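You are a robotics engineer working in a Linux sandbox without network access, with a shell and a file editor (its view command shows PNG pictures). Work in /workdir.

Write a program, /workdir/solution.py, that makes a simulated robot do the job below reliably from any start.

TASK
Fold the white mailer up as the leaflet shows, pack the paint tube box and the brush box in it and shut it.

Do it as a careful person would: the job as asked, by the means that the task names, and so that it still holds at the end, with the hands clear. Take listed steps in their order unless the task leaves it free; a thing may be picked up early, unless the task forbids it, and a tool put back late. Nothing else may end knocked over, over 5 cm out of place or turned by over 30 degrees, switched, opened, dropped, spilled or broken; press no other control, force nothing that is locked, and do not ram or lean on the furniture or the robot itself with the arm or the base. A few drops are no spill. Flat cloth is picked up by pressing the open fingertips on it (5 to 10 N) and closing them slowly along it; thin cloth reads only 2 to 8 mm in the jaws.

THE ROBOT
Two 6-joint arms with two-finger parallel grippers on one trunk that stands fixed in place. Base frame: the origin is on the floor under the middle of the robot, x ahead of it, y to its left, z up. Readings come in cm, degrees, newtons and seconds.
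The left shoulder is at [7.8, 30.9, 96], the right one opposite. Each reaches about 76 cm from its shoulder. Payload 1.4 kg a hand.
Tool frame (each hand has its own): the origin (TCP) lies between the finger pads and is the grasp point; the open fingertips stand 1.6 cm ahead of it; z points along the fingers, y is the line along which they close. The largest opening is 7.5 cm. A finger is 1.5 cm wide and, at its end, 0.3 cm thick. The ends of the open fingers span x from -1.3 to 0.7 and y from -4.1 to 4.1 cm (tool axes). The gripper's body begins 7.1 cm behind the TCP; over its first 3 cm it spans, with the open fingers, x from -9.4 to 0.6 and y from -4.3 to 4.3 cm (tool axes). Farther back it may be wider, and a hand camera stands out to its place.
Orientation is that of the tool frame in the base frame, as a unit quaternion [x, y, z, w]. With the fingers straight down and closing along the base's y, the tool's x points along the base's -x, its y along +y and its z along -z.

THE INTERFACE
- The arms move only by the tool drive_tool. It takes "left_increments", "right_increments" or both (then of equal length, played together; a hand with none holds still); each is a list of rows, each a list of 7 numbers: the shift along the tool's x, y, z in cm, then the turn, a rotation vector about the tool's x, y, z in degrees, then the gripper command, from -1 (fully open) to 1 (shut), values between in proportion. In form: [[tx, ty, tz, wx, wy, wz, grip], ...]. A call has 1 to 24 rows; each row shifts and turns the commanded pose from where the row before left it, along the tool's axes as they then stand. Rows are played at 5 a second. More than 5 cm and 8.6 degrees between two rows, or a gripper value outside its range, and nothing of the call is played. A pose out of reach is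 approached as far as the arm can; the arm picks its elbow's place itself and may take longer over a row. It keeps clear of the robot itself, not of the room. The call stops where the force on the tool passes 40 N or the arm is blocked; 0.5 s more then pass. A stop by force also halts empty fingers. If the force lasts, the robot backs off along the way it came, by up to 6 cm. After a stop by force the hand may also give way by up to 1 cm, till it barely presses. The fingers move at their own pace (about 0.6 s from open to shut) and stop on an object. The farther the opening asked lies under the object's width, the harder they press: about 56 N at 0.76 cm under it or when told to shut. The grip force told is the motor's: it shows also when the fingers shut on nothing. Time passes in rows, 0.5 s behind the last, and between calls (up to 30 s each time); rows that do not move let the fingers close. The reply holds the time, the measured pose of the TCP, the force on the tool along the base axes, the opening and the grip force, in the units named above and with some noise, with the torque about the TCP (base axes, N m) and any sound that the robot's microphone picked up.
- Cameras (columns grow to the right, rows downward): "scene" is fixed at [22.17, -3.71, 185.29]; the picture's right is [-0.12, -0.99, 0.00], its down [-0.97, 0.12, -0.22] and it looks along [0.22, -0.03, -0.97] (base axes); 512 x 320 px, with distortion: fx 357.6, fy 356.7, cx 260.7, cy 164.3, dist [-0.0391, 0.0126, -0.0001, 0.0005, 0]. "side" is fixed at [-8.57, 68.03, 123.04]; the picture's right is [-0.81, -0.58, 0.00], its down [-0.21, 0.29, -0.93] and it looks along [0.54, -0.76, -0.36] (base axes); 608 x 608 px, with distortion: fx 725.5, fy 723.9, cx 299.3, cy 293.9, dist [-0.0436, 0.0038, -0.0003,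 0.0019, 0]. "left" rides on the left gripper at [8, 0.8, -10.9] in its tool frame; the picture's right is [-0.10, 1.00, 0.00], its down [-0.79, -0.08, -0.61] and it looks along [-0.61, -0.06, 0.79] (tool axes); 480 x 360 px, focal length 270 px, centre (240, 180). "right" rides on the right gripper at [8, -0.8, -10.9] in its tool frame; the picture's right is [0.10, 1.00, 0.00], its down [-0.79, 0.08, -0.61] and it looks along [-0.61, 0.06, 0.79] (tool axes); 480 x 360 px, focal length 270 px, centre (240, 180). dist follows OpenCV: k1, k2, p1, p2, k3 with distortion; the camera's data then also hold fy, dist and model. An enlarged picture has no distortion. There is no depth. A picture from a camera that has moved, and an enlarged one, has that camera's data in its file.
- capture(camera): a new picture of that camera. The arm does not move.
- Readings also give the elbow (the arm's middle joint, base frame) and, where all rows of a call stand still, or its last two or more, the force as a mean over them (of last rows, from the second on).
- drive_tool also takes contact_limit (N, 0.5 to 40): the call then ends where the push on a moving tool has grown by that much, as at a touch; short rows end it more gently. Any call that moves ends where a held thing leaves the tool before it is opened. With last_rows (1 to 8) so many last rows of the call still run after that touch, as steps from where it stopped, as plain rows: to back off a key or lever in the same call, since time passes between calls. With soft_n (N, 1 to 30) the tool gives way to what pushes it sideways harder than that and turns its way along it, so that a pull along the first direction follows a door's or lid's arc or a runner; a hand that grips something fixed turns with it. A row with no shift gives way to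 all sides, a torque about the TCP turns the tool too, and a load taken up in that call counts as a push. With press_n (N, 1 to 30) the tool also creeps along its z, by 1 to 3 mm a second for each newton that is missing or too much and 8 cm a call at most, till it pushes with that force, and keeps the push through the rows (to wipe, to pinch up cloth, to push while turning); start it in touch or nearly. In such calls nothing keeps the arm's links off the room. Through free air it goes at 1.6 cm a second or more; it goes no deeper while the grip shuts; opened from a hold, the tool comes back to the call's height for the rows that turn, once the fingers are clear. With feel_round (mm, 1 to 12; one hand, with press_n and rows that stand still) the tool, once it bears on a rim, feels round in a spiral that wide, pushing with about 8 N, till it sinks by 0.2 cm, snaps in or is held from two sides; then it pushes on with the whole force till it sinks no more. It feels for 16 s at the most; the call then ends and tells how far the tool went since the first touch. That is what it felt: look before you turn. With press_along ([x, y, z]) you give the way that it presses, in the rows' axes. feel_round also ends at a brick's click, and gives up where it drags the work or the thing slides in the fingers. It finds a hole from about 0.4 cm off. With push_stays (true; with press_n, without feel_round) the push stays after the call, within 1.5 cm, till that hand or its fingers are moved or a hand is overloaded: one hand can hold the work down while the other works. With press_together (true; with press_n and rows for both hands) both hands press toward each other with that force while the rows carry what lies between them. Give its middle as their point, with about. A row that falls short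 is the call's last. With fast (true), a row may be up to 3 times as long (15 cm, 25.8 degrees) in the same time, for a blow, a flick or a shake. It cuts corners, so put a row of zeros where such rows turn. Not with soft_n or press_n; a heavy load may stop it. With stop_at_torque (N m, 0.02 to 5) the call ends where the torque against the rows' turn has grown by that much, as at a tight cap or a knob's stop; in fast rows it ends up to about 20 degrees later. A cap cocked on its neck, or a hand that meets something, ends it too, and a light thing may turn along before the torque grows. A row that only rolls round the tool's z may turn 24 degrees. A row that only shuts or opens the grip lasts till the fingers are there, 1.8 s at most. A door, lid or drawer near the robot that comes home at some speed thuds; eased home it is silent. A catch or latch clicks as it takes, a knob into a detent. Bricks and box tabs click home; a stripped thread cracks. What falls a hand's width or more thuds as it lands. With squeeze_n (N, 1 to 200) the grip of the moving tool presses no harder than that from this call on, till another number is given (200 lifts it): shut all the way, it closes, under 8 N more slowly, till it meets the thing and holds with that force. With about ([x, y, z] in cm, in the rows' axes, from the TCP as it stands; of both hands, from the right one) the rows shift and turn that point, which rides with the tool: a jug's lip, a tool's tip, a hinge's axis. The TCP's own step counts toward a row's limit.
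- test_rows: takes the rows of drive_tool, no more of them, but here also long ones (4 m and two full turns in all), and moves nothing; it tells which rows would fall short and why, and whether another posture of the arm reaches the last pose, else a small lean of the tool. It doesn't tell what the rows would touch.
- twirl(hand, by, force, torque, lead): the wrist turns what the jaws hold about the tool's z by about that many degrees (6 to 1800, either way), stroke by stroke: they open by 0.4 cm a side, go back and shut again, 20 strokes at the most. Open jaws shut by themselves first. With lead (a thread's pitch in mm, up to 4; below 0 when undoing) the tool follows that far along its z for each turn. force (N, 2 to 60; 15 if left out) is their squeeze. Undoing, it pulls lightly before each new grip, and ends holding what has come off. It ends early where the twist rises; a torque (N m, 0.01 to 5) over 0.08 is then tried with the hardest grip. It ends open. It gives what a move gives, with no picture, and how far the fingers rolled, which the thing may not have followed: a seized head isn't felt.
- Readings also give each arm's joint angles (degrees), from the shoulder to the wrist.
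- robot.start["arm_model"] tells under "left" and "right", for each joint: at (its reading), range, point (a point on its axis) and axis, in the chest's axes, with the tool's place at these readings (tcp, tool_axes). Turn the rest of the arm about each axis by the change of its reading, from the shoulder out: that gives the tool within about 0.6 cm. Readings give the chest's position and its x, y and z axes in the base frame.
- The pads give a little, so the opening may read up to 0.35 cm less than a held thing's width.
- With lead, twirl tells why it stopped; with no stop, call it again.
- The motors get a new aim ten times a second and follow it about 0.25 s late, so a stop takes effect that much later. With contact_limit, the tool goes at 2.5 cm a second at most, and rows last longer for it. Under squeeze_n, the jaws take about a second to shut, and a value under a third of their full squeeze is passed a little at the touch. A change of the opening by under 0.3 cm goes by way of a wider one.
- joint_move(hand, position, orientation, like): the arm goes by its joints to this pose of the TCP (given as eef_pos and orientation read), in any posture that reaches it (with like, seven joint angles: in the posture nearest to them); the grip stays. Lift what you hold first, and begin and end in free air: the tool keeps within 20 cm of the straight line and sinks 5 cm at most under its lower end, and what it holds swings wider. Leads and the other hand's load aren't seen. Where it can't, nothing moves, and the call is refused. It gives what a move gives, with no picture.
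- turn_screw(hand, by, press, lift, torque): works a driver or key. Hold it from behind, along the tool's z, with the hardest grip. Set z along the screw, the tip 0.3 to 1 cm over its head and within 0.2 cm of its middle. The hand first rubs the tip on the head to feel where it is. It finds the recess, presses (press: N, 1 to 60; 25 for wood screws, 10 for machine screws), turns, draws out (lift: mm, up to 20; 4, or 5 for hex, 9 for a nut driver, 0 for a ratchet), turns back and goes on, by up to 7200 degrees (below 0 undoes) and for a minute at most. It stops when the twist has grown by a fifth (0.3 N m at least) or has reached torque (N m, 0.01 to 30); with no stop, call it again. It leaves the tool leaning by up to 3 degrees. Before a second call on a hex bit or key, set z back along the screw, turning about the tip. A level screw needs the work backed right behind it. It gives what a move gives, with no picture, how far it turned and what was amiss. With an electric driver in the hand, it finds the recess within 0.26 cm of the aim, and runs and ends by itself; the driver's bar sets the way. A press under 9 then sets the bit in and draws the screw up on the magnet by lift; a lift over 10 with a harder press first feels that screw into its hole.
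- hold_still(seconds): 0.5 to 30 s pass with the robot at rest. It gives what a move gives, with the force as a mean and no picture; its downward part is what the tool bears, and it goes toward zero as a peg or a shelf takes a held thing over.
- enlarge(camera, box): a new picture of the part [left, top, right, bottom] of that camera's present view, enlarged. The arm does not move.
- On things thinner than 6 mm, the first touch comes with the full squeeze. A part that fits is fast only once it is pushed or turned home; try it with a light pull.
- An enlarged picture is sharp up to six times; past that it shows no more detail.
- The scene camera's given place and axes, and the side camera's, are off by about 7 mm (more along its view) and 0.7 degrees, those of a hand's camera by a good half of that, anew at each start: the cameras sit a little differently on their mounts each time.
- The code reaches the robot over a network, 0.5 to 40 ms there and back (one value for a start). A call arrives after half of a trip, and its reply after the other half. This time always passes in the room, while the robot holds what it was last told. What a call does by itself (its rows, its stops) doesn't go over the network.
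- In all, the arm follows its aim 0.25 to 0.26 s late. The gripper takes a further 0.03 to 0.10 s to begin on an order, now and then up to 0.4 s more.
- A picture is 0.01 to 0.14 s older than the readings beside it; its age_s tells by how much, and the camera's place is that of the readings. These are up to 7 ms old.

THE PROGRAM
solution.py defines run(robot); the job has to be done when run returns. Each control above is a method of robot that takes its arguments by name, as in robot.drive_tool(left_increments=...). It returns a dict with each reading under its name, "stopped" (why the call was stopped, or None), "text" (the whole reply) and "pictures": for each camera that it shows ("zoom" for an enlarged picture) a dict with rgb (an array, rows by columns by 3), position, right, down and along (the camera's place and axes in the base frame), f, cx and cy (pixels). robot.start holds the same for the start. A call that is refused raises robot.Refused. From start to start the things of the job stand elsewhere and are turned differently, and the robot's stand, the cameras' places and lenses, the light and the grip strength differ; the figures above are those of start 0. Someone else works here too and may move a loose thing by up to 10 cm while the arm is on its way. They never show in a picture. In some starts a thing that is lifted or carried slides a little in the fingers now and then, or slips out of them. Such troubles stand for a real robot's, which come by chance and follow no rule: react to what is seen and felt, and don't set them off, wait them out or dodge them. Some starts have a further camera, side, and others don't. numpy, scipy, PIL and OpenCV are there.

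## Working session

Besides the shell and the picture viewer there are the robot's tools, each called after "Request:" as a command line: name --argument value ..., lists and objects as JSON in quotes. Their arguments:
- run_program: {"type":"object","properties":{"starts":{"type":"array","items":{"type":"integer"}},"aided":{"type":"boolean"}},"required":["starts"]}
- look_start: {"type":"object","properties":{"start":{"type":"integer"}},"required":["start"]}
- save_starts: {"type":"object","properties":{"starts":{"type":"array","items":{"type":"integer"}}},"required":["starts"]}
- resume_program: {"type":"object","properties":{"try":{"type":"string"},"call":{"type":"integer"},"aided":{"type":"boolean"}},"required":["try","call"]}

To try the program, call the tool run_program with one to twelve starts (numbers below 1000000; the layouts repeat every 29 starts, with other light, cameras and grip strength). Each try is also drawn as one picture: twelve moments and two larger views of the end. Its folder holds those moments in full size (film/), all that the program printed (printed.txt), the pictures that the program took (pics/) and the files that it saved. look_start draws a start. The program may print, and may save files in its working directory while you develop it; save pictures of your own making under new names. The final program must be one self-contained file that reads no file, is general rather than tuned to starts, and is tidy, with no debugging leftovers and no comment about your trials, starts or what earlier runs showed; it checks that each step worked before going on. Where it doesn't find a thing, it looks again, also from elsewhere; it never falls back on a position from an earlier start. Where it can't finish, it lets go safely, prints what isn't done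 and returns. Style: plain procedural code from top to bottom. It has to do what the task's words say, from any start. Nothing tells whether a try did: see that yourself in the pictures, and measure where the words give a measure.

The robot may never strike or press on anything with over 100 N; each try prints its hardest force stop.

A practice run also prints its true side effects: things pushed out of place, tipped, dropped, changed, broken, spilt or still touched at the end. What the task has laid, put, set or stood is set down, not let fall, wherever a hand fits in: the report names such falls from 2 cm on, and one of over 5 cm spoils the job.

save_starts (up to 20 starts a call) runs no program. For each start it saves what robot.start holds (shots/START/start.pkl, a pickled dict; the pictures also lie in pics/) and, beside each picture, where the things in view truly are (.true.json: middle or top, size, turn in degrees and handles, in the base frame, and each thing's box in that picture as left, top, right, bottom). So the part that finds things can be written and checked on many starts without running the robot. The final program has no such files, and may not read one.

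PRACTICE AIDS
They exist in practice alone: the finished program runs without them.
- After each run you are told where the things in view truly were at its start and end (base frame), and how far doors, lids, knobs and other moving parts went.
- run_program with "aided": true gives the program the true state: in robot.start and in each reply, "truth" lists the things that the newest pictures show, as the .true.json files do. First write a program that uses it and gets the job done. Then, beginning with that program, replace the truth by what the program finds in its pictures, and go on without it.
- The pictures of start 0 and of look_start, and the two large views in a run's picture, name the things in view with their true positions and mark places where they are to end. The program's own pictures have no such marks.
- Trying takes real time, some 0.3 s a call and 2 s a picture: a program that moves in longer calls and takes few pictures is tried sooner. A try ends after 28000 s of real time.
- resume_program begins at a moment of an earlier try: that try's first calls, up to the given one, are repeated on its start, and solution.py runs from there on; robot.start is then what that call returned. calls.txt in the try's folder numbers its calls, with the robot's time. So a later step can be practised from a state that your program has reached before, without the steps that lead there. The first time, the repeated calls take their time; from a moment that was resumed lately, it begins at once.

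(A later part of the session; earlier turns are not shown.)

```bash
cd /workdir; cat fin/b_model.py fin/e_look.py fin/f_items.py
```

```text
# ---------------------------------------------------------------- the mailer as hinged panels

HALF = 0.15  # half the card's thickness


def mirrored(outline):
    return [(u, -v) for u, v in outline[::-1]]


def make_panels():
    """name: (parent, point on the hinge, hinge axis, outline on the flat blank, anticlockwise)."""
    panels = {}
    for name, parent, u, way, half in (
            ('floor', None, 0, 0, [(4.4, 8.3), (-4.4, 8.3)]),
            ('front', 'floor', -4.4, 1, [(-4.4, 8), (-9.27, 8), (-9.27, 1.08), (-8.5, .8), (-8.2, .2)]),
            ('back', 'floor', 4.4, -1, [(9.3, 8), (4.4, 8)]),
            ('lid', 'back', 9.3, -1, [(17.8, 7.27), (9.3, 7.27)]),
            ('tuck', 'lid', 17.8, -1, [(22.05, 4.6), (21.9, 5.4), (21.4, 6.1), (20.7, 6.6), (19.9, 6.73),
                                       (17.8, 6.73)])):
        panels[name] = (parent, np.array([u, 0, 0.0]), np.array([0, way, 0.0]), np.array(half + mirrored(half)))
    ear = [(9.02, 8), (8.95, 9.45), (7.5, 11.95), (5.15, 11.95), (4.75, 11.55), (4.75, 8)]
    for hand, s in SIDE.items():
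        for name, parent, outline in (
                ('front ear', 'front', [(-u, v) for u, v in ear[::-1]]),
                ('back ear', 'back', ear),
                ('outer', 'floor', [(4.4, 8.3), (4.53, 9), (4.53, 13.25), (-4.53, 13.25), (-4.53, 9), (-4.4, 8.3)]),
                ('top', hand + ' outer', [(4.12, 13.25), (4.1, 13.9), (-4.1, 13.9), (-4.12, 13.25)]),
                ('inner', hand + ' top', [(4.1, 13.9), (3.8, 18.55), (1.1, 18.55), (.85, 18.85), (-.85, 18.85),
                                          (-1.1, 18.55), (-3.8, 18.55), (-4.1, 13.9)]),
                ('wing', 'lid', [(17.05, 7.27), (15.7, 11.2), (13.1, 11.2), (12.1, 10.6), (11.2, 9.95),
                                 (10.5, 9.25), (9.95, 8.5), (9.62, 7.75), (9.55, 7.27)])):
            panels[f'{hand} {name}'] = (parent, np.array([0, s * outline[0][1], 0]), np.array([s, 0, 0.0]),
                                        np.array(outline if s > 0 else mirrored(outline)))
    return panels


PANELS = make_panels()
HINGES = list(PANELS)[1:]


def place(angles):
    """Each panel's (R, t), taking points of the flat blank to the box frame."""
    poses = {'floor': (np.eye(3), HALF * UP)}
    for name in HINGES:
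        parent, point, axis, _ = PANELS[name]
        R, t = poses[parent]
        turn = rot(axis * angles.get(name, 0))
        poses[name] = (R @ turn, t + R @ (point - turn @ point))
    return poses


def rim_samples(outline, half, step=0.4):
    """Points along both faces' rims of a slab, with the outward and the face's direction at each."""
    rows = []
    for a, b in zip(outline, np.roll(outline, -1, 0)):
        count = max(1, int(np.linalg.norm(b - a) / step))
        du, dv = unit(b - a)
        rows += [[(*(a + (b - a) * (k + .5) / count), face * half), (dv, -du, 0), (0, 0, face)]
                 for k in range(count) for face in (1, -1)]
    return np.array(rows, float)


def slab_faces(outline, half):
    top, bottom = (np.c_[outline, np.full(len(outline), w)] for w in (half, -half))
    return [top, bottom, *np.stack([top, np.roll(top, 1, 0), np.roll(bottom, 1, 0), bottom], 1)]


def hangs_on(name, hinge):
    return name is not None and (name == hinge or hangs_on(PANELS[name][0], hinge))


RIMS = {name: rim_samples(panel[3], HALF) for name, panel in PANELS.items()}
FACES = {name: slab_faces(panel[3], HALF) for name, panel in PANELS.items()}
MOVED_BY = np.array([[hangs_on(name, hinge) for hinge in HINGES] for name in PANELS for _ in RIMS[name]])


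def mailer(pose, angles):
    """The mailer in the base frame: rim samples, faces, and each hinge's point and axis."""
    origin, axes = pose
    poses = {name: (axes @ R, origin + axes @ t) for name, (R, t) in place(angles).items()}
    rims = np.vstack([RIMS[name] @ R.T + [t, ZERO, ZERO] for name, (R, t) in poses.items()])
    faces = [face @ R.T + t for name, (R, t) in poses.items() for face in FACES[name]]
    hinges = np.array([(R @ PANELS[name][1] + t, R @ PANELS[name][2]) for name, (R, t) in poses.items()])
    return rims, faces, hinges[1:]


# ---------------------------------------------------------------- looking

STANCES = ((28, 22), (30, 36), (24, 14))  # x and |y| of places high above the table


def stance(hand, k=0):
    x, y = STANCES[k]
    return np.array([x, y * SIDE[hand], 97.0]), pointing(0, 0, 180), OPEN, ZERO


def capture(camera):
    S['last'] = reply = {**S['last'], **S['robot'].capture(camera=camera)}
    return as_view(camera, reply['pictures'][camera])


def close_up(point, radius):
    """An enlarged view of the scene camera round a point of the box frame."""
    (x, y), depth = project(S['overview'], target(point)[0])
    rows, columns = S['overview']['index'].shape
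    reach = np.array([columns / rows, 1]) * radius * S['overview']['f'] / depth
    box = np.clip([[x, y] - reach, [x, y] + reach], 0, [columns, rows]).astype(int).ravel().tolist()
    S['last'] = reply = {**S['last'], **S['robot'].enlarge(camera='scene', box=box)}
    return as_view('scene', reply['pictures']['zoom'])


def set_box(x, y, yaw):
    S['box'] = np.array([x, y, TABLE]), rot(yaw * UP)


def expect(angles):
    S['angles'].update(angles)


def find_blank(view):
    """The flat blank's pose in a view of the scene camera; the arms make way if it doesn't show."""
    for k in range(len(STANCES) + 1):
        view = seated(view)
        learn_tint([view])
        pose = sweep(tinted(view), (np.array([44, 0, TABLE]), np.eye(3)), {}, 26, 60, 1)
        spread = [1, 1, 0, 0, 0, 3] + [0] * len(HINGES)
        pose, _, _, matched, bare = fit([tinted(view)], pose, {}, spread, [[0, 0, 1, 0, 0, 0]])
        if matched > 45 + 4 * bare:
            return pose
        if k < len(STANCES):
            go({hand: stance(hand, k) for hand in HANDS}, step=4, turn=8)
            view = capture('scene')
    raise RuntimeError('the mailer is not to be seen')


def calibrate():
    """Find the blank and use it as a pattern to learn the errors of the arms and the cameras."""
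    view = S['overview']
    for attempt in range(3):
        S['box'] = find_blank(view)
        S.setdefault('home', S['box'][0])
        go({hand: stance(hand) for hand in HANDS}, step=4, turn=8)
        views = []
        for v, w, azimuth, tilt, x_azimuth in ((11.5, 9, 90, 15, 130), (12, 6.5, 70, 28, 80), (14, 7, 90, 40, 150)):
            go({hand: eased(hand, (target([0, v * s, w])[0], pointing(-azimuth * s, tilt, x_azimuth * s), OPEN))
                for hand, s in SIDE.items()}, step=3.5, turn=8)
            view = view if views else close_up([6, 0, 0], 24)
            views += [capture(hand) for hand in HANDS]
        for own in (views[::2], views[1::2]):
            learn_mount(own)
            learn_tint([seated(each) for each in own])
        S['box'], agreeing = learn_arms(views, S['box'])
        for hand in HANDS:
            S[hand]['aim'] = true_pose(hand, S[hand]['q'])
        if agreeing >= 3 - attempt // 2:
            S['scene error'] = fit([tinted(seated(view))], S['box'], {}, np.zeros(6 + len(HINGES)),
                                   [[1, 1, 1, .7, .7, .7]])[2][0]
            return
        go({hand: stance(hand) for hand in HANDS}, step=4, turn=8)
        for hand in HANDS:
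            S[hand].update(errors=np.zeros(12), aim=true_pose(hand, S[hand]['q'], np.zeros(12)))
        view = capture('scene')
    raise RuntimeError('the hand cameras do not agree on the mailer')


def best_fit(views, poses, guesses, free):
    """The best fit from some poses and guesses of the angles: score, pose, angles and length on bare table."""
    fits = []
    for (i, pose), (k, guess) in product(enumerate(poses), enumerate(guesses)):
        angles = {**S['angles'], **guess}
        loose = [name.endswith(('outer', 'top', 'inner')) and angles.get(name, 0) < 45 for name in HINGES]
        spread = [8 if name in free else 5 if flat else 2.5 for name, flat in zip(HINGES, loose)]
        play = [[.15] * 3 + [.5] * 3 if view['camera'] in HANDS else [.05] * 3 + [.02] * 3 for view in views]
        pose, angles, _, matched, bare = fit(views, pose, angles, [.6, .6, .15, 1.2, 1.2, 1.5] + spread, play)
        fits.append((matched - 3 * bare - 10 * (i > 0) - 4 * (k > 0), pose, angles, bare))
    return max(fits, key=lambda each: each[0])


def measure(*free, guesses=({},)):
    """Find the mailer's place and the angles of some hinges anew. Returns the views."""
    before = S['box']
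    for reach in (0, 14, 24):
        if reach:
            whole = tinted(seated(capture('scene')))
            S['box'] = sweep(whole, before, S['angles'], reach, 3 * reach, 1)
        views = [tinted(seated(view)) for view in (close_up([3, 0, 3], 17), capture(LEFT), capture(RIGHT))]
        score, pose, angles, bare = best_fit(views, [S['box'], sweep(views[0], S['box'], S['angles'], 4, 9, .5)],
                                             guesses, free)
        if score > 12 and bare < 10 + score / 10:
            break
    else:
        S['box'] = before
        raise RuntimeError('the mailer is not to be seen as it should be')
    set_box(*pose[0][:2], atan(pose[1][1, 0], pose[1][0, 0]))
    expect({name: angles[name] for name in free})
    if S['holder']:
        retake()
    return views


def retake():
    """Note where along the mailer the holding hand now has it."""
    (tip, R), (old, Q) = pose_in_box(now(S['holder'])), S['grip']
    turn = atan(np.cross(Q[:, 1], R[:, 1])[2], Q[:2, 1] @ R[:2, 1])
    S['grip'] = np.array([old[0] if holds_lid() else tip[0], tip[1], old[2]]), rot(turn * UP) @ Q


def holds_lid():
    return S['grip'][0][2] > 8


def search_item(hand):
    """Look for a hand's item from above, from one place after another."""
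    for k in range(len(STANCES)):
        go({hand: stance(hand, k)}, step=4, turn=8, squeeze_n=200)
        for camera in ('scene', hand):
            found = item_in(seated(capture(camera)), hand)
            if found:
                return found
    raise RuntimeError(f'the {ITEMS[hand]["name"]} is not to be seen')


# ---------------------------------------------------------------- handling the two items
# Each hand has its own item; S['items'][hand] is its place, the azimuth of its length, and whether it stands.

def item_size(hand):
    """An item's length, width across the jaws and height, as it stands or lies."""
    length, width, thickness = ITEMS[hand]['size']
    return (length, thickness, width) if S['items'][hand][2] else (length, width, thickness)


def grasp_height(hand):
    return max(item_size(hand)[2] - 2.2, .55)


def over_item(hand, place, azimuth, tilt, gap, rise=0):
    return np.array([*place, TABLE + grasp_height(hand) + rise]), pointing(azimuth, tilt, azimuth + 180), gap, ZERO


def holds_item(hand):
    return abs(jaws(hand) - item_size(hand)[1]) < .4


def sight_item(hand, tilt=None):
    """Hover behind an item till the hand's camera finds it where expected. Returns the hand's tilt."""
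    for _ in range(5):
        place, azimuth, _ = S['items'][hand]
        tilts = [tilt] if tilt else range(18, 46, 3)
        lean = max(tilts, key=lambda a: min(2, *(room(hand, over_item(hand, place, azimuth, a, 0, z)) for z in (0, 8))))
        behind = place - 4 * np.array([cos(azimuth), sin(azimuth)])
        go({hand: over_item(hand, behind, azimuth, lean, OPEN, 7)}, step=3.5, turn=8, hold=1, squeeze_n=200)
        seen = item_in(seated(capture(hand)), hand)
        S['items'][hand] = seen or search_item(hand)
        if seen and np.linalg.norm(seen[0] - place) < 2.5 and abs(seen[1] - azimuth) < 20:
            return lean
    raise RuntimeError(f'the {ITEMS[hand]["name"]} is not where it is looked for')


def carry_item(hand, way, tilt=None):
    """Pick an item up and take it along way(tilt); fetch it anew if it is missed or slips out."""
    for _ in range(5):
        lean = sight_item(hand, tilt)
        place, azimuth, _ = S['items'][hand]
        go({hand: [over_item(hand, place, azimuth, lean, item_size(hand)[1] + 3, z) for z in (3.5, 0)]}, rows=3)
        go({hand: jaws_to(SHUT)}, rows=5, squeeze_n=25)
        go({hand: over_item(hand, place, azimuth, lean, SHUT, 3.5)})
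        if holds_item(hand):
            go({hand: way(lean)}, step=3, turn=8)
        if holds_item(hand):
            S['carrier'] = hand
            return lean
        tip, R = now(hand)
        go({hand: (np.array([*tip[:2], max(tip[2], 85)]), R, OPEN, ZERO)}, squeeze_n=200)
        S['items'][hand] = search_item(hand)
    raise RuntimeError(f'the {ITEMS[hand]["name"]} does not stay in the hand')


def set_aside(hand, tilt):
    """Set the carried item down at its place beside the work."""
    spot, gap = S['spots'][hand], item_size(hand)[1] + 2.8
    go({hand: [over_item(hand, spot, 0, tilt, SHUT, z) for z in (.6, 0)]}, rows=3)
    go({hand: jaws_to(gap)}, rows=3, squeeze_n=200)
    go({hand: over_item(hand, spot, 0, tilt, gap, 8)})
    S['items'][hand], S['carrier'] = (spot, 0, S['items'][hand][2]), None


def clear_table():
    """Move both items out of the way of the folding."""
    x = np.clip(S['home'][0] + 14, 50, 54)
    S['spots'] = {LEFT: np.array([x, max(S['home'][1] + 34, 35)]), RIGHT: np.array([x, -36])}
    for hand, spot in S['spots'].items():
        S['items'][hand] = item_in(seated(S['overview']), hand) or search_item(hand)
        for _ in range(3):
            set_aside(hand, carry_item(hand, lambda tilt: over_item(hand, spot, 0, tilt, SHUT, 3.5)))
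            sight_item(hand)
            if np.linalg.norm(S['items'][hand][0] - spot) < 6:
                break
        else:
            raise RuntimeError(f'the {ITEMS[hand]["name"]} is in the way')
```

```bash
cd /workdir; cat fin/g_walls.py
```

```text
# ---------------------------------------------------------------- places and hand poses on the mailer
# s is 1 for the left side and -1 for the right. One hand holds the mailer, the other works on it.

FRONT, BACK = -1, 1
WALLS = {FRONT: 'front', BACK: 'back'}


def roles():
    """The holding hand's side, that hand, and the working hand."""
    return S['side'], *HANDS[::S['side']]


def shut(goal):
    return goal[0], goal[1], SHUT, goal[3]


def pushing(goal, force):
    return *goal[:3], S['box'][1] @ force


def wall_up(wall, angle):
    return np.array([wall * cos(angle), 0, sin(angle)])


def wall_swing(wall, angle):
    return np.array([-wall * sin(angle), 0, cos(angle)])


def on_wall(wall, height, angle, v, outside=0):
    return [wall * 4.4, v, HALF] + height * wall_up(wall, angle) - outside * wall_swing(wall, angle)


def on_panel(panel, u, v, inside=0, **angles):
    R, t = place({**S['angles'], **angles})[panel]
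    return R @ [u, v, inside] + t


def panel_axes(panel, **angles):
    return place({**S['angles'], **angles})[panel][0].T


def flank(s, lean, ahead):
    """Tool axes that close across the box, with the fingers leant inward from side s, and ahead."""
    return pointing(-90 * s, lean, 180) @ rot([0, -ahead, 0])


def flat_on(outward, up, lean, flip=1):
    """Tool axes with the fingers in a panel's plane, coming from above and leant from outward."""
    outward, up = np.array(outward, float), np.array(up, float)
    return frame(-sin(lean) * outward - cos(lean) * up, x=flip * (cos(lean) * outward - sin(lean) * up))


def held(rise=0, force=ZERO):
    """The holding hand's target where it took hold of the mailer."""
    return shifted(target(*S['grip'], SHUT, force), 0, 0, rise)


# ---------------------------------------------------------------- back wall and lid

def pad(s, v, w, lean=8, ahead=-3, yaw=15, gap=3, inward=0, down=0, u=2.8):
    """The hand on side s with the corner of its outer finger at a place by the blank's side flap."""
    R = rot(-s * yaw * UP) @ flank(s, lean, ahead)
    return target([u, v * s, w] - s * R[:, 1] * gap / 2 + .6 * R[:, 0], R, gap, [0, -inward * s, -down])


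def floor_pin(s, w, newtons=0, u=-1.8, v=6):
    """The working hand's open fingers over the floor, when the hand on side s holds."""
    return target([u, -v * s, w], pointing(90 * s, 40, -90 * s), 4, -newtons * UP)


def scoop_room(s):
    holder, worker = HANDS[::s]
    return min(4, *(room(worker, floor_pin(s, w, 0, 1.2)) for w in (0, 7)),
               *(room(holder, pad(s, *each)) for each in ((19.8, 4), (19, 0), (18, 1.4, 25, 30), (15, 1, 50, 30, 0))))


def scoop(u, lean, push):
    """With the floor pinned, get the jaws on to a side flap. A finger pressed against the flap's edge flips it
    up once, after which it stays just off the table; the second time the finger rolls in under it."""
    def edge(v, w, *angles, **forces):
        return pad(s, v, w, *angles, u=u, **forces)

    for _ in range(3):
        S['side'] = max((1, -1), key=lambda s: scoop_room(s) + .01 * s * (S['box'][0][1] - 2))
        s, holder, worker = roles()
        go({holder: pad(s, 19.8, 4), worker: floor_pin(s, 7, 0, 1.2)}, step=3.5, turn=8)
        before = S['box'][0]
        measure()
        if np.linalg.norm(S['box'][0] - before) < 1.5:
            break
    go({holder: edge(19.5, .6), worker: floor_pin(s, 1, 0, 1.2)})
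    go({holder: [edge(19.3, 0), edge(19.3, 0, down=2), edge(18.8, 0, inward=.8, down=2),
                 edge(18.45, 0, inward=2.5, down=2)], worker: [floor_pin(s, .25, f, 1.2) for f in (5, 10)]}, rows=2)
    go({holder: [edge(18.45, 0, inward=2.5), edge(18.35, 1.5, inward=2.5), edge(19.6, 1.2, lean)]}, step=.8, turn=8)
    go({holder: [edge(19.5, 0, lean), edge(19.3, 0, lean, down=2), edge(18.8, 0, lean, inward=.8, down=2),
                 edge(18.45, 0, lean, inward=push, down=2)]}, rows=2)
    go({holder: [edge(*each, inward=push) for each in ((18.45, 0, lean), (18.4, .7, lean + 2, 0),
                                                       (18.35, 1.4, lean + 15, 30), (18.2, 1.6, 50, 30, 0))]},
       step=.7, turn=8)
    go({holder: [edge(v, w, 50, 30, 0, inward=1) for v, w in ((17, 2.4), (15.5, 1.8), (14.8, 1))]}, step=.7)
    closing = [pad(s, 14.8, .6, 50, 30, 0, gap, u=2.6) for gap in (2.4, 1.8, 1.2, .6, .3)]
    go({holder: closing[:-1] + [shut(closing[-1])]}, rows=2, hold=2)
    go({worker: [floor_pin(s, 1, 0, 1.2), floor_pin(s, 7, 0, 1.2)]})
    if jaws(holder) < .1:
        go({holder: [pad(s, 14.8, 1.5, 50, 30, 0), pad(s, 17, 6, 50, 30, 0)]})
        return False
    expect({holder + ' inner': 22, holder + ' top': 16})
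    measure()
    S['grip'] = pose_in_box(now(holder))
    return True


def raise_back_off_table():
    """Take the blank by a side and tilt it against the table, so that back wall and lid stay raised a little."""
    for manner in ((2.8, 16, 2.5), (3.1, 10, 3.2), (2.5, 12, 2.2)) * 3:
        if not scoop(*manner):
            continue
        s, holder, worker = roles()
        x = S['home'][0]
        set_box(max(29.8, min(x - 2, max(38, x - 7.5))), 2 * s, 0)
        go({holder: held(.2), worker: floor_pin(s, 10, 0, 1.2, 16)})
        tilts = [turned(held(), [4.4, 0, 0], [0, a, 0], [0, 0, -.3 * a / 45]) for a in np.linspace(0, 45, 5)]
        go({holder: tilts}, hold=8)
        go({holder: tilts[::-1]})
        go({worker: floor_pin(s, 8, v=7)})
        expect({'back': 11})
        measure('back')
        kept = jaws(holder) > .1
        if kept:
            go({worker: [floor_pin(s, 3), floor_pin(s, .8)]})
            go({worker: floor_pin(s, .25, 10)}, rows=4)
        loose = backed_off(held(.5), 0, 3)
        go({holder: loose}, rows=3)
        go({holder: [shifted(loose, 0, 5.5 * s, .3), shifted(loose, 0, 6 * s, 6)]})
        expect({holder + ' inner': 11, holder + ' top': 5})
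        if kept:
            return
    raise RuntimeError('the flat mailer cannot be taken up')


def under_lid(s, angle, height, v, gap, lean, ahead=0, lift=0, drop=0):
    """The hand on side s with its lower finger under the lid, which lies in line with the back wall."""
    R = frame(flank(s, lean, ahead)[:, 2], y=-s * wall_swing(BACK, angle))
    below = HALF + (6.73 - v) * .83 * cos(angle) + drop
    return target(on_wall(BACK, height, angle, v * s, below) - s * R[:, 1] * gap / 2, R, gap,
                  lift * wall_swing(BACK, angle))


def lid_at(wall, lid, force=ZERO, rise=0):
    """The holding hand on the lid, with back wall and lid at these angles to the table."""
    goal = turned(held(0, force), [4.4, 0, 5.02], [0, 90 - lid, 0])
    return shifted(goal, *(on_wall(BACK, 4.87, wall, 0) - [4.4, 0, 5.02 - rise]))


def hold_down(wall=88, lid=88, newtons=14, inward=0):
    return lid_at(wall, lid, [-newtons * cos(wall), -inward * S['side'], -newtons])


def take_lid():
    """With the floor pinned, lift the lid upright from below and take hold of it."""
    s, holder, worker = roles()

    def lifting(angle, gap, lift=0, drop=0):
        return under_lid(s, angle, 14.7, 5.3, gap, 50, 15 * max(0, 1 - (angle - 10) / 40), lift, drop)

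    expect({'back': 14})
    for _ in range(4):
        go({holder: shifted(lifting(S['angles']['back'] - 4, 5), 0, 7 * s, 6)})
        measure('back')
        low = max(10, S['angles']['back'] - 4)
        go({holder: [shifted(lifting(low, 5, 0, .3), 0, 5 * s, 0), lifting(low, 5, 0, .3)]})
        go({holder: [lifting(a, max(3, 5 - .07 * (a - low)), 1.5) for a in np.linspace(low, 88, 10)]})
        closing = [under_lid(s, 90, 11.2, 1.5, gap, 55, lift=1.5) for gap in (3, 2, 1, .3)]
        go({holder: [under_lid(s, 90, 13, 4, 3, 52, lift=1.5), closing[0]]}, step=.7)
        go({holder: closing[1:3] + [shut(closing[3])]}, rows=2, hold=2)
        S['grip'] = np.array([4.4, *tip_of(holder)[1:]]), pose_in_box(S[holder]['aim'])[1]
        if jaws(holder) > .1 and S['box'][0][0] < 36:
            go({holder: lid_at(62, 62)})
            go({worker: floor_pin(s, 1.6)}, rows=3)
            set_box(36.5, 2 * s, 0)
            go({holder: lid_at(62, 62, rise=.3), worker: floor_pin(s, 1.6)}, step=1.5)
            go({holder: lid_at(62, 62), worker: floor_pin(s, .25, 10)}, rows=5)
            go({holder: lid_at(90, 90, [-1.5, 0, 0])})
        if jaws(holder) > .1:
            S['holder'] = holder
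            expect({'back': 88})
            measure()
            return
        go({holder: [under_lid(s, 60, 11.2, 1.5, 1, 55), under_lid(s, 40, 12, 14, 1, 55)]})
        expect({'back': 30})
        measure('back', guesses=[{'back': a} for a in (30, 14, 46)])
    raise RuntimeError('the lid cannot be raised')


def retake_lid():
    """Let the upright lid go and take it anew where it belongs."""
    s, holder, _ = roles()
    for _ in range(3):
        loose = (*now(holder), 3.5, ZERO)
        go({holder: (None, None, None, ZERO)}, rows=2)
        if jaws(holder) > .1:
            go({holder: loose}, rows=3)
        else:
            go({holder: [backed_off(loose, 7, SHUT), backed_off(loose, 7, 6)]})
        S['holder'] = None
        measure('back', 'lid')
        wall = S['angles']['back']
        S['grip'] = np.array([4.4, 1.5 * s, 11.2]), pose_in_box(under_lid(s, 90, 11.2, 1.5, 0, 55))[1]
        goal = lid_at(wall, np.clip(wall + S['angles']['lid'], 70, 105))
        go({holder: (*goal[:2], None, ZERO)}, rows=3)
        go({holder: [backed_off(goal, 0, 1.5), goal]}, rows=2, hold=1)
        if jaws(holder) > .1:
            S['holder'] = holder
            return
    raise RuntimeError('the lid cannot be held')


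def hold_slid():
    holder = roles()[1]
    return jaws(holder) < .1 or abs(now(holder)[0][2] - S[holder]['aim'][0][2]) > .8


def set_station(s, least):
    """Plan the mailer to stand on the holding hand's side, where the working hand has room."""
    set_box(max(np.clip(S['home'][0] + 8, least, 42), S['home'][0] - 5.5), 9 * s, 10 * s)


def crease_back():
    """Fold the back wall far over, so that it stays upright, and take the mailer to its working place."""
    s, holder, worker = roles()
    go({holder: lid_at(90, 90, [-2, 0, -7])}, rows=3)
    go({worker: [floor_pin(s, 1), target([-3, -12 * s, 8]),
                 target([-2, -20 * s, 14], pointing(90 * s, 40, -90 * s), OPEN)]})
    for wall, lid in ((110, 105), (130, 120), (150, 128), (168, 130)):
        force = (3 + (wall - 110) * .06) * wall_swing(BACK, wall) - (6 - (wall - 110) * .08) * wall_up(BACK, wall)
        go({holder: lid_at(wall, lid, force)}, rows=5)
    go({holder: (None, None, None, S[holder]['force'] - 2.5 * UP)}, rows=3)
    wait(30)
    go({holder: [lid_at(130, 110), lid_at(95, 92)]}, rows=3)
    expect({'back': 85, 'lid': 0})
    for _ in range(3):
        go({holder: lid_at(90, 90, rise=1.5)})
        set_station(s, 38.5)
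        station = S['box'][0]
        go({holder: [lid_at(90, 90, rise=1.5), lid_at(88, 88)],
            worker: target([-2, -18 * s, 11], pointing(90 * s, 42, -90 * s))})
        retake_lid()
        if np.linalg.norm(S['box'][0] - station) < 3 and S['angles']['back'] > 70:
            return
    raise RuntimeError('the back wall does not stay up')


# ---------------------------------------------------------------- front wall

def at_front(s, angle, gap, inside=0, height=3):
    return target(on_wall(FRONT, height, angle, 3 * s, -inside), flat_on([0, s, 0], wall_up(FRONT, angle), 42),
                  gap, ZERO)


def take_front():
    """Lift the mailer so that the front wall hangs free, pinch it and bend it upright once."""
    s, holder, worker = roles()
    for _ in range(4):
        wall = np.clip(S['angles']['back'] - 5, 70, 84)
        wide = at_front(-s, 45, 6, 1.5)
        go({holder: [lid_at(88, 88), lid_at(wall, wall - 6, rise=3.3)],
            worker: [shifted(wide, 0, -14 * s, 8), shifted(wide, 0, -12 * s, .5)]})
        go({worker: wide}, step=1.3)
        go({holder: [lid_at(wall, wall - 6, rise=z) for z in (2, 1, 0)] + [hold_down(newtons=3)],
            worker: [at_front(-s, 45, 5, 1), at_front(-s, 45, 3.5, .4), at_front(-s, 45, 1.5),
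                     shut(at_front(-s, 45, .3))]}, rows=3, hold=3)
        if jaws(worker) > .1 and not hold_slid():
            go({holder: hold_down(), worker: [shut(at_front(-s, a, .3)) for a in (55, 65, 75, 85, 95, 100)]})
            go({worker: [shut(at_front(-s, 75, .3)), at_front(-s, 65, 3), at_front(-s, 65, 3, 0, 8)]}, rows=3)
            expect({'front': 41, 'back': 82})
            measure('front', 'back')
            return
        loose = at_front(-s, 45, 4)
        go({worker: [loose, shifted(loose, -1, -12 * s, 1), shifted(loose, 0, -14 * s, 8)]})
        retake_lid()
    raise RuntimeError('the front wall cannot be taken')


def behind_front(s, angle, push=0):
    """Shut fingers against the outside of the front wall."""
    if angle < 78:
        tip = on_wall(FRONT, 4.87, angle, 3 * s, .5) - 1.1 * wall_up(FRONT, 78)
    else:
        tip = on_wall(FRONT, 3.9, angle, 3 * s, .4)
    return target(tip, flat_on([0, s, 0], wall_up(FRONT, 78), 32), SHUT, push * wall_swing(FRONT, max(angle - 8, 85)))


def crease_front():
    """Push the front wall far over, so that it stays upright."""
    s, holder, worker = roles()
    for _ in range(3):
        low, aim, push = S['angles']['front'], 90, 4
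        go({holder: hold_down(), worker: [shifted(behind_front(-s, low), -1.2, 0, z) for z in (4, 0)]})
        go({worker: [behind_front(-s, a, 3) for a in np.linspace(low, 90, 4)]}, rows=2)
        for _ in range(12):
            u, _, w = tip_of(worker)
            angle = atan(w - HALF, -4.4 - u) % 360 + 6
            push = np.clip(push + .1 * (aim - angle), 2, 12)
            if angle > 143 or push > 9.5:
                break
            aim = min(angle + 15, 154)
            go({worker: behind_front(-s, aim, push)}, rows=2)
        wait(10)
        go({worker: [behind_front(-s, 130, 3), behind_front(-s, 100, 1), behind_front(-s, 70),
                     shifted(behind_front(-s, 70), 0, -3 * s, 5)]}, rows=3)
        expect({'front': 86, 'back': 88, 'left front ear': -10, 'right front ear': -10})
        measure('front', 'back', guesses=[{'front': a} for a in (86, 65, 45)])
        if S['angles']['front'] > 72:
            return
    raise RuntimeError('the front wall does not stay up')
```

```bash
cd /workdir; cat fin/h_sides.py fin/i_lid.py
```

```text
# ---------------------------------------------------------------- ears and side walls

def fold_flap(hand, hinge, outward, inward, up, lean, flip, push, lead=0, low=0, radius=2.6):
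    """Sweep a flap round its upright hinge with one finger, then pinch it flat against its panel.

    The flap sticks out along outward and is folded toward inward. At first the hand is turned ahead by
    lead degrees and goes lower by low. Returns whether two layers of card were pinched.
    """
    outward, inward, up = np.array([outward, inward, up], float)
    R = flat_on(outward, up, lean, flip)

    def finger(out, round_, gap, force=0, early=0, back=0):
        tip = hinge + out * outward + (round_ - gap / 2) * inward - back * R[:, 2] - early * low * up
        return target(tip, rot(np.cross(inward, up) * lead * early) @ R, gap, force * along(out, round_))

    def along(out, round_):
        return unit(out * inward - round_ * outward)

    go({hand: [finger(radius, -2, 0, 0, 1, 6), finger(radius, -2, 0, 0, 1)]}, turn=8)
    go({hand: [finger(radius, -.3, 0, push, 1), finger(.9 * radius, .43 * radius, 0, push, 1),
               finger(.6 * radius, .78 * radius, 0, push, 1)]}, rows=2)
    opening = [finger(1.3, 2.2, .55 * min(k + 1, 8), push, max(0, 1 - (k + 1) / 8)) for k in range(9)]
    go({hand: [(*goal[:2], .55 * k, goal[3]) for k, goal in enumerate(opening)]})
    for out, round_, gap in ((1.3, 2.2, 4.4), (.4, 2.5, 3.8), (-.8, 2.6, 2.8)):
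        if out < 1:
            go({hand: finger(out, round_, gap, push)}, rows=3)
        push = np.clip(push + insist(hand, up) @ along(out, round_), .5, 4.5)
    go({hand: [finger(-1.7, 2.6, 2.7, .6 * push), finger(-2.6, 2.5, 2.55), finger(-2.6, 1.6, 1.7),
               finger(-2.6, .8, .9), shut(finger(-2.6, .6, .6))]}, rows=2, hold=2)
    pinched = jaws(hand) > .33
    go({hand: [finger(-2.6, 1.7, 1.7), finger(-2.6, 2.7, 2.7), finger(-.6, 2.9, 2.9), finger(1, 2.8, 3.3),
               finger(3, 2.6, 4.4, back=5)]}, rows=2)
    return pinched


def fold_ear(wall):
    s, _, worker = roles()
    ear = f'{worker} {WALLS[wall]} ear'
    for _ in range(5):
        angle = S['angles'][WALLS[wall]]
        manner = (48, 1, 1.6, 18, 1, 2.9) if wall == FRONT else (42, -1, 1.1)
        pinched = fold_flap(worker, on_wall(wall, 2.5, angle, -8 * s), [0, -s, 0], wall_swing(wall, angle),
                            wall_up(wall, angle), *manner)
        measure(ear, 'front', 'back', guesses=[{ear: a} for a in ((92,) if pinched else (20, 55, 92))])
        if S['angles'][ear] > 75:
            return
    raise RuntimeError(f'the {ear} does not stay in')


def fold_ears():
    s, holder, worker = roles()
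    if holds_lid():
        go({holder: hold_down()})
    fold_ear(FRONT)
    plan = {worker: [target([-2, 18 * -s, 12]), target([2, 18 * -s, 10], flank(-s, 45, 0))]}
    if holds_lid():
        plan[holder] = hold_down(88, 84)
        expect({'back': 88})
    go(plan, turn=8)
    fold_ear(BACK)


def at_side(s, v, w, lean, gap, force=ZERO, ahead=39, u=.2):
    """The hand on side s with its inner finger at a place by the side wall."""
    R = flank(s, lean, ahead)
    return target([u, v * s, w] + s * R[:, 1] * gap / 2, R, gap, force)


def roll_side(hand):
    """From under its edge, raise a side wall, roll its inner part over the ears and push the tab home."""
    s, tilt = SIDE[hand], -3 if holds_lid() else 0
    go({hand: [at_side(s, 8.3 + 8.3 * cos(a) + .45 * sin(a), HALF + 8.3 * sin(a) - .45 * cos(a), lean, 0, ahead=ahead)
               for a, lean, ahead in ((15, 50, 15), (30, 48, 20), (45, 42, 26), (60, 35, 33), (75, 25, 38),
                                      (90, 18, 39))]}, rows=2)
    go({hand: [at_side(s, 7.4, 8.1, 18, 2, [0, -2 * s, 0]), at_side(s, 5.8, 7.3, 18, 4, [0, -1.5 * s, -1]),
               at_side(s, 4.7, 5.6, 18, 5.1, [0, 0, -2])]}, rows=3)
    go({hand: [at_side(s, 4.6, 4, 12, 4.9, [0, 0, -2.5]), at_side(s, 5.1, 2.3, 0, 4.1, [0, .5 * s, -1])]}, rows=3)
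    for k, (squeeze, push) in enumerate(((8, 10), (8, 14), (5, 10), (12, 18), (8, 14), (4, 10))):
        heard = go({hand: [at_side(s, 6.3, 2.3, tilt, 2.5), at_side(s, 7.1, 2.4, tilt / 3, 1.5),
                           shut(at_side(s, 7.5, 2.5, 2, .95))]}, rows=3, hold=2, squeeze_n=200)
        if k == 0 and jaws(hand) < .55:
            go({hand: [at_side(s, 6.3, 2.5, 0, 3), at_side(s, 6.3, 8, 10, 3), at_side(s, 14, 9, 35, 1, ahead=25)]},
               rows=3)
            return False
        if jaws(hand) < 1.15 and 'click' not in heard:
            S['box'] = target([0, tip_of(hand)[1] - 7.95 * s, 0], np.eye(3))[:2]
            retake()
            heard = go({hand: shut(at_side(s, 7.5, 1.5, 0, .95, [0, 0, -push]))}, rows=4, hold=2, squeeze_n=squeeze)
        w = tip_of(hand)[2]
        heard += go({hand: shut(at_side(s, 7.5, min(w, 2.5), 0, .95))}, rows=3)
        if 'click' not in heard:
            heard = go({hand: [at_side(s, 6.9, w, 0, 1.9), at_side(s, 6.3, 2.3, tilt, 3)]},
                       rows=3, hold=10, squeeze_n=200)
        if 'click' in heard:
            expect({f'{hand} {name}': angle for name, angle in
                    (('outer', 90), ('top', 82), ('inner', 98), ('front ear', 90), ('back ear', 90))})
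            return True
    raise RuntimeError(f'the {hand} side wall does not click home')


def fold_side():
    """Lift the mailer to get a finger under the working hand's side wall, set it down and roll that wall."""
    s, holder, worker = roles()
    for _ in range(3):
        if holds_lid():
            lifted = [lid_at(88, 88), turned(lid_at(80, 76, rise=2.7), [0, 0, 2.7], [-4 * s, 0, 0])]
        else:
            lifted = turned(held(2.2), [0, 7.5 * s, 2.2], [-1.5 * s, 0, 0])
        go({holder: lifted, worker: [at_side(-s, 20.5, w, 50, 0, ahead=15) for w in (8, .7)]}, turn=8)
        go({worker: at_side(-s, 16.6, .7, 50, 0, ahead=15)}, step=1)
        go({holder: hold_down(88, 88, 3) if holds_lid() else held(0, -3 * UP)}, hold=1)
        if hold_slid():
            retake_lid() if holds_lid() else retake_side()
        go({holder: anchored()}, rows=3)
        expect({worker + ' outer': 5, worker + ' top': 5, worker + ' inner': 8 if worker + ' inner' in S['angles'] else 4})
        measure('front', 'back')
        go({holder: anchored()}, rows=2)
        if roll_side(worker):
            return
    raise RuntimeError(f'the {worker} side wall cannot be rolled in')


def anchored():
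    return hold_down(89, 88, 16, 1) if holds_lid() else held(0, [0, -1.5 * S['side'], -13])


def pinch_side(hand, w=2):
    """From astride a finished side wall, take hold of it."""
    s = SIDE[hand]
    go({hand: [at_side(s, 7.1, w, 0, 1.8), at_side(s, 7.1, 1.8, 2, 1.8, ahead=48, u=1.3),
               shut(at_side(s, 7.5, 1.8, 3, .95, ahead=48, u=1.3))]}, rows=3, hold=4, squeeze_n=30)


def retake_side():
    """Let the held side wall go and take it anew where it belongs."""
    s, holder, _ = roles()
    for _ in range(3):
        tip, R = now(holder)
        go({holder: (tip, R, 1.9, ZERO)}, rows=3, squeeze_n=200)
        go({holder: (np.array([*tip[:2], TABLE + 8]), R)})
        S['holder'] = None
        measure()
        go({holder: at_side(s, 7.1, 8, 0, 1.8)})
        pinch_side(holder)
        S['grip'] = tip_of(holder), pose_in_box(S[holder]['aim'])[1]
        if jaws(holder) > .55 and not hold_slid():
            S['holder'] = holder
            return
    raise RuntimeError('the side wall cannot be held')


def change_hands():
    """The working hand takes the finished side wall, and moves the mailer over to its own side."""
    s, holder, worker = roles()
    pinch_side(worker)
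    go({holder: lid_at(88, 88)}, rows=2)
    go({holder: jaws_to(3)}, rows=2)
    go({holder: [backed_off(lid_at(88, 88), 10, 3), target([-2, 19 * s, 12], flat_on([0, s, 0], UP, 48))]})
    S['holder'] = None
    measure('front', 'back')
    S.update(side=-s, holder=worker, grip=(tip_of(worker), pose_in_box(S[worker]['aim'])[1]))
    s, holder, worker = roles()
    for _ in range(3):
        go({holder: held(1.2)})
        set_station(s, 41)
        go({holder: [held(1.2), held(0, -8 * UP)], worker: target([-2, -19 * s, 12])})
        if jaws(holder) > .55:
            measure()
            return
        retake_side()
    raise RuntimeError('the mailer slips from the hand')


# ---------------------------------------------------------------- packing

def free_tray():
    """Set the finished tray down between the hands and let go of it."""
    s, holder, worker = roles()
    go({worker: [at_side(-s, 7.1, 1.8, 0, 1.8), at_side(-s, 7.1, 8, 0, 1.8), at_side(-s, 20, 12, 15, 3)]},
       rows=3, squeeze_n=200)
    go({holder: held(1)})
    set_box(max(40, S['home'][0] - 6), 0, 0)
    go({holder: [held(1), held(0, -UP)]})
    loose, S['holder'] = backed_off(held(), 0, 1.9), None
    go({holder: loose}, rows=3, squeeze_n=200)
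    go({holder: [shifted(loose, 0, 0, 7), at_side(s, 20, 12, 15, 3)]})
    measure()


def in_tray(views, hand):
    """Whether a hand's item shows in the tray, and nowhere outside it."""
    space = block((-4.7, 4.7), (-7.8, 7.8), (0, 4.9)) @ S['box'][1].T + S['box'][0]
    near = block((-9, 9), (-14, 14), (0, 6)) @ S['box'][1].T + S['box'][0]
    inside = outside = 0
    for view in views:
        patch = cv2.morphologyEx(view[ITEMS[hand]['colour']].astype(np.uint8), cv2.MORPH_OPEN, np.ones((3, 3)))
        within = cover(view, [space], solid=True)
        inside += (patch * within).sum()
        outside += (patch * (1 - within) * cover(view, [near], solid=True)).sum()
    return inside > 100 + 15 * outside


def offset_in_hand(view, hand):
    """How far the held item's middle lies from the fingers' end, in the box frame."""
    tip, R = now(hand)
    axes, size = R @ pointing(0, 24, 180).T, item_size(hand)
    points = patch_of(seated(view), ITEMS[hand]['colour'])[0]
    centre = tip + axes[:, 2] * (size[2] / 2 - grasp_height(hand))
    if len(points) > 12:
        centre = fit_block(view, points, size, centre, axes, np.array([1, .15, .4, 2, 6, 2]))[1]
    return (centre - tip) @ S['box'][1]


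def pack(hand, u, tilt):
    """Set a hand's item down across the tray at u, tilted away from the lid by some degrees."""
    s = SIDE[hand]

    def over_tray(v, rise, gap=SHUT, force=ZERO):
        w = grasp_height(hand) + .3 + rise
        return target([u - sin(tilt) * w / 2, v * s, w], rot([0, -tilt, 0]) @ pointing(-90 * s, 24, 90 * s), gap, force)

    for _ in range(3):
        carry_item(hand, lambda _: [over_tray(22, 4.5), over_tray(15, 7.5), over_tray(0, 7.5)], 24)
        view = measure()[1 + HANDS.index(hand)]
        v, gap = np.clip(-s * offset_in_hand(view, hand)[1], -2.5, 2.5), item_size(hand)[1] + .8
        go({hand: [over_tray(v, 6), over_tray(v, .6)]}, step=1.5)
        go({hand: over_tray(v, 0, SHUT, -1.5 * UP)}, rows=3)
        go({hand: over_tray(v, .1, gap)}, rows=4, squeeze_n=200)
        S['carrier'] = None
        go({hand: [over_tray(v, 7, gap), over_tray(16, 9, gap)]}, step=2)
        if in_tray(measure(), hand):
            return
        S['items'][hand] = search_item(hand)
    raise RuntimeError(f'the {ITEMS[hand]["name"]} is not in the mailer')


def pack_items():
    free_tray()
    pack(LEFT, 1.5, 8)
    pack(RIGHT, -1.3, 0)


# ---------------------------------------------------------------- wings, tuck flap and lid

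def at_lid_top(hand, gap, force=ZERO):
    s = SIDE[hand]
    return target(on_panel('lid', 16.3, s), flat_on([0, s, 0], panel_axes('lid')[0], 32), gap, force)


def on_rim(out=0, up=0, newtons=0, gap=1.1):
    """The left hand on top of the left side wall."""
    return at_side(1, 7.85 + out - (gap - 1.1) / 2, 5.2 + up, 35, gap, -newtons * UP, ahead=20, u=-1)


def fold_wings():
    """One hand holds the lid by its top while the other folds a wing in."""
    expect({'lid': 3})
    for worker, holder in ((RIGHT, LEFT), (LEFT, RIGHT)):
        s, wing = SIDE[worker], worker + ' wing'
        for _ in range(3):
            go({holder: [shifted(at_lid_top(holder, 5), 0, -8 * s, 8), backed_off(at_lid_top(holder, 5), 7)],
                worker: target([5, 17 * s, 14], flat_on([0, s, 0], UP, 62), SHUT, ZERO)}, turn=8)
            measure('lid', 'back')
            go({holder: at_lid_top(holder, 5)})
            go({holder: [at_lid_top(holder, 2), shut(at_lid_top(holder, .3))]}, rows=3, hold=1)
            if jaws(holder) > .1:
                break
            go({holder: backed_off(at_lid_top(holder, SHUT), 7)})
        else:
            raise RuntimeError('the lid cannot be held')
        go({holder: shut(at_lid_top(holder, .3, [0, 1.5 * s, -11]))}, rows=2)
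        for _ in range(5):
            measure('lid', 'back', wing)
            up, _, inward = panel_axes('lid')
            pinched = fold_flap(worker, on_panel('lid', 13.6, 7.27 * s), [0, s, 0], inward, up, 65, 1, 1.8)
            measure(wing, 'lid', guesses=[{wing: a} for a in ((98,) if pinched else (20, 55))])
            if pinched and S['angles'][wing] > 80:
                break
        else:
            raise RuntimeError(f'the {wing} does not stay in')
        go({holder: shut(at_lid_top(holder, .3))}, rows=2)
        if worker == LEFT:
            set_box(max(40.5, S['home'][0] - 7.5), 7, -7)
            go({worker: on_rim(9, 9), holder: shut(at_lid_top(holder, .3))}, step=1)
        go({holder: [at_lid_top(holder, 4), backed_off(at_lid_top(holder, 4), 8)]}, rows=3)


def at_tuck(lid, tuck, gap=SHUT, newtons=0):
    up = panel_axes('tuck', lid=lid, tuck=tuck)[0]
    return target(on_panel('tuck', 20, -2, lid=lid, tuck=tuck), flat_on([0, -1, 0], up, 42), gap, -newtons * UP)


def fold_tuck():
    """With the tray held down by its rim, the right hand bends the tuck flap over."""
    go({LEFT: on_rim(3, 3), RIGHT: backed_off(at_tuck(3, 0, 5), 5)}, turn=8)
    measure('lid', 'back', 'left wing', 'right wing')
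    for _ in range(3):
        lid, tuck = S['angles']['lid'], S['angles'].get('tuck', 0)
        go({LEFT: [on_rim(1.5, .4), on_rim(0, .4), on_rim(0, 0, 9)], RIGHT: at_tuck(lid, tuck, 5)}, rows=3)
        go({RIGHT: [at_tuck(lid, tuck, 2), at_tuck(lid, tuck)]}, rows=3, hold=1)
        go({RIGHT: [at_tuck(a, b, SHUT, newtons) for a, b, newtons in
                    ((-6, 25, 1), (-15, 50, 3), (-24, 75, 4), (-32, 100, 5), (-33, 112, 5.5))]}, rows=2, hold=2)
        bent = jaws(RIGHT) > .1
        go({RIGHT: [at_tuck(-10, 80, SHUT, 2), at_tuck(28, 52), at_tuck(11, 54)]}, rows=3)
        loose = at_tuck(11, 54, 3)
        go({RIGHT: [loose, backed_off(loose, 6), shifted(backed_off(loose, 6), 0, -3, 3)]}, rows=3)
        expect({'back': 90, 'lid': 5, 'tuck': 55})
        if bent:
            measure('lid')
            return
        measure('lid', 'tuck', guesses=[{'tuck': a} for a in (2, 28, 55)])
    raise RuntimeError('the tuck flap does not stay bent')


def astride(point, slope, gap, force=ZERO):
    """The right hand with its front finger at a point and the other one gap farther back, up a slope."""
    R = flat_on([0, -1, 0], wall_swing(BACK, slope), 54)
    return target(point + gap / 2 * wall_up(BACK, slope) - .6 * R[:, 0], R, gap, force)


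def fork(lid, tuck, below=2, down=0, ahead=0, loose=0):
    """The open right hand over the fold between lid and tuck flap, a finger on each, which keeps the flap bent."""
    front = on_panel('tuck', 20.6, 3, -HALF - loose, lid=lid, tuck=tuck)
    span = on_panel('lid', 17.8 - below, 3, -HALF - loose, lid=lid) - front
    up, _, inward = panel_axes('lid', lid=lid)
    return astride(front, max(-42, atan(span[2], span[0])), np.linalg.norm(span), ahead * inward - down * up)


def forked():
    """The angles of lid and tuck flap that the right hand's fingers tell."""
    def slope(d):
        return atan(-d[0], d[2]) + np.degrees(HALF / np.hypot(d[0], d[2]))

    tip, R = pose_in_box(now(RIGHT))
    middle, half = tip + .6 * R[:, 0], R[:, 1] * np.sign(R[0, 1] + R[2, 1] / 2) * jaws(RIGHT) / 2
    lean = slope(middle + half - on_panel('lid', 9.3, 0))
    lid = lean + 90 - S['angles']['back']
    return lid, (slope(middle - half - on_panel('lid', 17.8, 0, lid=lid)) - lean) % 360


def on_lid(lid, slope, gap, ahead=0, down=0):
    """The right hand's rear finger on top of the lid."""
    return astride(on_panel('lid', 15.8, 2.5, -HALF, lid=lid) - gap * wall_up(BACK, slope), slope, gap,
                   [ahead, 0, -down])


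def backstop(off=0, newtons=0):
    """The left hand behind the back wall, which keeps the tray from sliding."""
    R = rot(-6 * UP) @ flat_on([0, 1, 0], wall_up(BACK, 86), 40, -1)
    return target(on_panel('back', 9.3, 4.6) + [.55 + off, 0, -.9], R, SHUT, [-newtons, 0, 0])


def fork_upright_lid():
    """Take lid and tuck flap in the fork, then move the left hand from the rim to behind the tray."""
    lid, tuck = S['angles']['lid'], S['angles']['tuck']
    loose = fork(lid + 3, tuck, 1.2, loose=.8)
    go({RIGHT: [shifted(loose, -.5, -3, 3.5), loose]}, turn=8)
    touching = fork(lid + 6, tuck, 1.3, .5)
    expect({'back': 91})
    go({RIGHT: [touching, fork(19, 70, 1.7, 2.2), fork(25, 85, 2, 3.7)]}, rows=3)
    go({LEFT: on_rim(0, .2, 0, 2.2)}, rows=3)
    go({LEFT: [on_rim(1.8, 1.6, 0, 2.2), shifted(backstop(2), -1.5, 10, 3), shifted(backstop(2), 0, 5, 1)]}, turn=8)
    expect({'lid': 20, 'tuck': 95})
    measure()
    go({LEFT: [backstop(1.5), backstop(.3)]})
    return 25, .8


def fork_sprung_lid():
    """Take a lid that has sprung half open in the fork again."""
    lid, tuck = S['angles']['lid'], S['angles']['tuck']
    loose = fork(lid, tuck, loose=.8)
    go({LEFT: [shifted(backstop(2), 0, 5, 1), backstop(1.5), backstop(.3)],
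        RIGHT: [shifted(loose, -.5, -3, 3.5), loose]}, turn=8)
    go({LEFT: backstop(), RIGHT: [fork(lid, tuck, 2, 1), fork(lid - 3, max(tuck, 72), 2, 2.5, -1),
                                  fork(lid - 3, max(tuck, 88), 2, 4, -1.5)]}, rows=3)
    return lid - 3, -.7


def lower_lid(aim, ahead):
    """Lower the lid in the fork, with the tuck flap bent enough to pass inside the front wall."""
    down = 4.4
    for k in range(10):
        lid, tuck = forked()
        if aim > 71 and tuck > 100:
            break
        ahead = np.clip(ahead + .1 * np.clip(aim - lid - 2, -12, 10), -2, 4)
        down = np.clip(down + .06 * np.clip(114 - tuck, -15, 12), 3, 8)
        aim = lid + (13 if tuck > 100 or k == 0 else 3)
        aim = 73 if aim > 67 else aim
        go({LEFT: backstop(.1), RIGHT: fork(aim, 104 if k else 98, 2, down, ahead)}, rows=3)
    go({RIGHT: [on_lid(73, 25, 3.3, 2, 4.5), on_lid(76, 4, 3.8, 1, 5), on_lid(80, 0, 5.6, 0, 5)]}, rows=3)
    go({RIGHT: on_lid(91, 0, 5.6, 0, 8)}, rows=4, hold=2)


def square_front():
    """With the lid held down, press the front wall against the tuck flap for a while, and let go."""
    go({LEFT: backstop(.1), RIGHT: [on_lid(91, 0, 6.2, 0, 7), on_lid(91, 18, 6.2, 0, 7)]}, rows=3)
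    go({LEFT: [backstop(), backstop(0, 2), backstop(0, 4.5)],
        RIGHT: [on_lid(91, 20, 4.6, 1, 7), on_lid(91, 22, 3.5, 3, 7), on_lid(91, 24, 2.8, 5, 7)]}, rows=3, hold=2)
    wait(12)
    top = on_lid(91, 0, 5.6)
    go({LEFT: [backstop(.1), backstop(1.5), shifted(backstop(2), 0, 8, 8)],
        RIGHT: [on_lid(91, 14, 5.6, 0, 4), on_lid(91, 0, 5.6, 0, 2), shifted(top, 0, 0, 1)]}, rows=3)
    go({RIGHT: [shifted(top, 0, -1, 6), shifted(top, 0, -8, 9)]}, rows=3)


def shut_lid():
    for attempt in range(4):
        lower_lid(*(fork_sprung_lid() if attempt else fork_upright_lid()))
        expect({'lid': 91, 'tuck': 89})
        measure()
        square_front()
        go({hand: target([0, 17 * s, 12.5], pointing(-90 * s, 40, 90 * s), OPEN, ZERO) for hand, s in SIDE.items()},
           turn=8)
        wait(20)
        measure('lid', 'tuck', 'front', guesses=[{'lid': lid, 'tuck': tuck} for lid, tuck in
                                                 ((91, 89), (75, 89), (55, 89), (55, 55), (55, 33), (35, 55))])
        if S['angles']['lid'] > 80:
            return
    raise RuntimeError('the lid does not stay shut')


# ---------------------------------------------------------------- the job

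STEPS = (('find the mailer', calibrate),
         ('move the two boxes aside', clear_table),
         ('take up the mailer', raise_back_off_table),
         ('raise the lid', take_lid),
         ('fold the back wall', crease_back),
         ('raise the front wall', take_front),
         ('fold the front wall', crease_front),
         ('fold the first two ears', fold_ears),
         ('roll the first side wall', fold_side),
         ('change hands', change_hands),
         ('fold the other two ears', fold_ears),
         ('roll the other side wall', fold_side),
         ('pack the two boxes', pack_items),
         ('fold the wings', fold_wings),
         ('fold the tuck flap', fold_tuck),
         ('shut the lid', shut_lid))


def let_go():
    """Set a carried item down, ease off, open the jaws and draw the hands back."""
    if S['carrier']:
        hand = S['carrier']
        go({hand: over_item(hand, S['spots'][hand], 0, 24, SHUT, 7.5)})
        set_aside(hand, 24)
    go({hand: (*now(hand), jaws(hand) + 1.5, ZERO) for hand in HANDS}, rows=4, squeeze_n=200)
    for hand in HANDS:
        tip, R = now(hand)
        go({hand: (tip - np.clip(90 - tip[2], 0, 10) * R[:, 2], R)})


def run(robot):
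    S.clear()
    S.update(robot=robot, last=robot.start, angles={}, items={}, tints={}, holder=None, carrier=None)
    S['scene error'] = np.zeros(6)
    for hand in HANDS:
        S[hand] = {'errors': np.zeros(12), 'mount': ZERO, 'gap': OPEN}
        resync(hand)
    S['overview'] = as_view('scene', robot.start['pictures']['scene'])
    for k, (_, step) in enumerate(STEPS):
        try:
            step()
        except (RuntimeError, ValueError, robot.Refused) as trouble:
            print(f'Stopped: {trouble}. Not done:', ', '.join(name for name, _ in STEPS[k:]))
            let_go()
            return
    print('The mailer is folded, packed and shut.')
```

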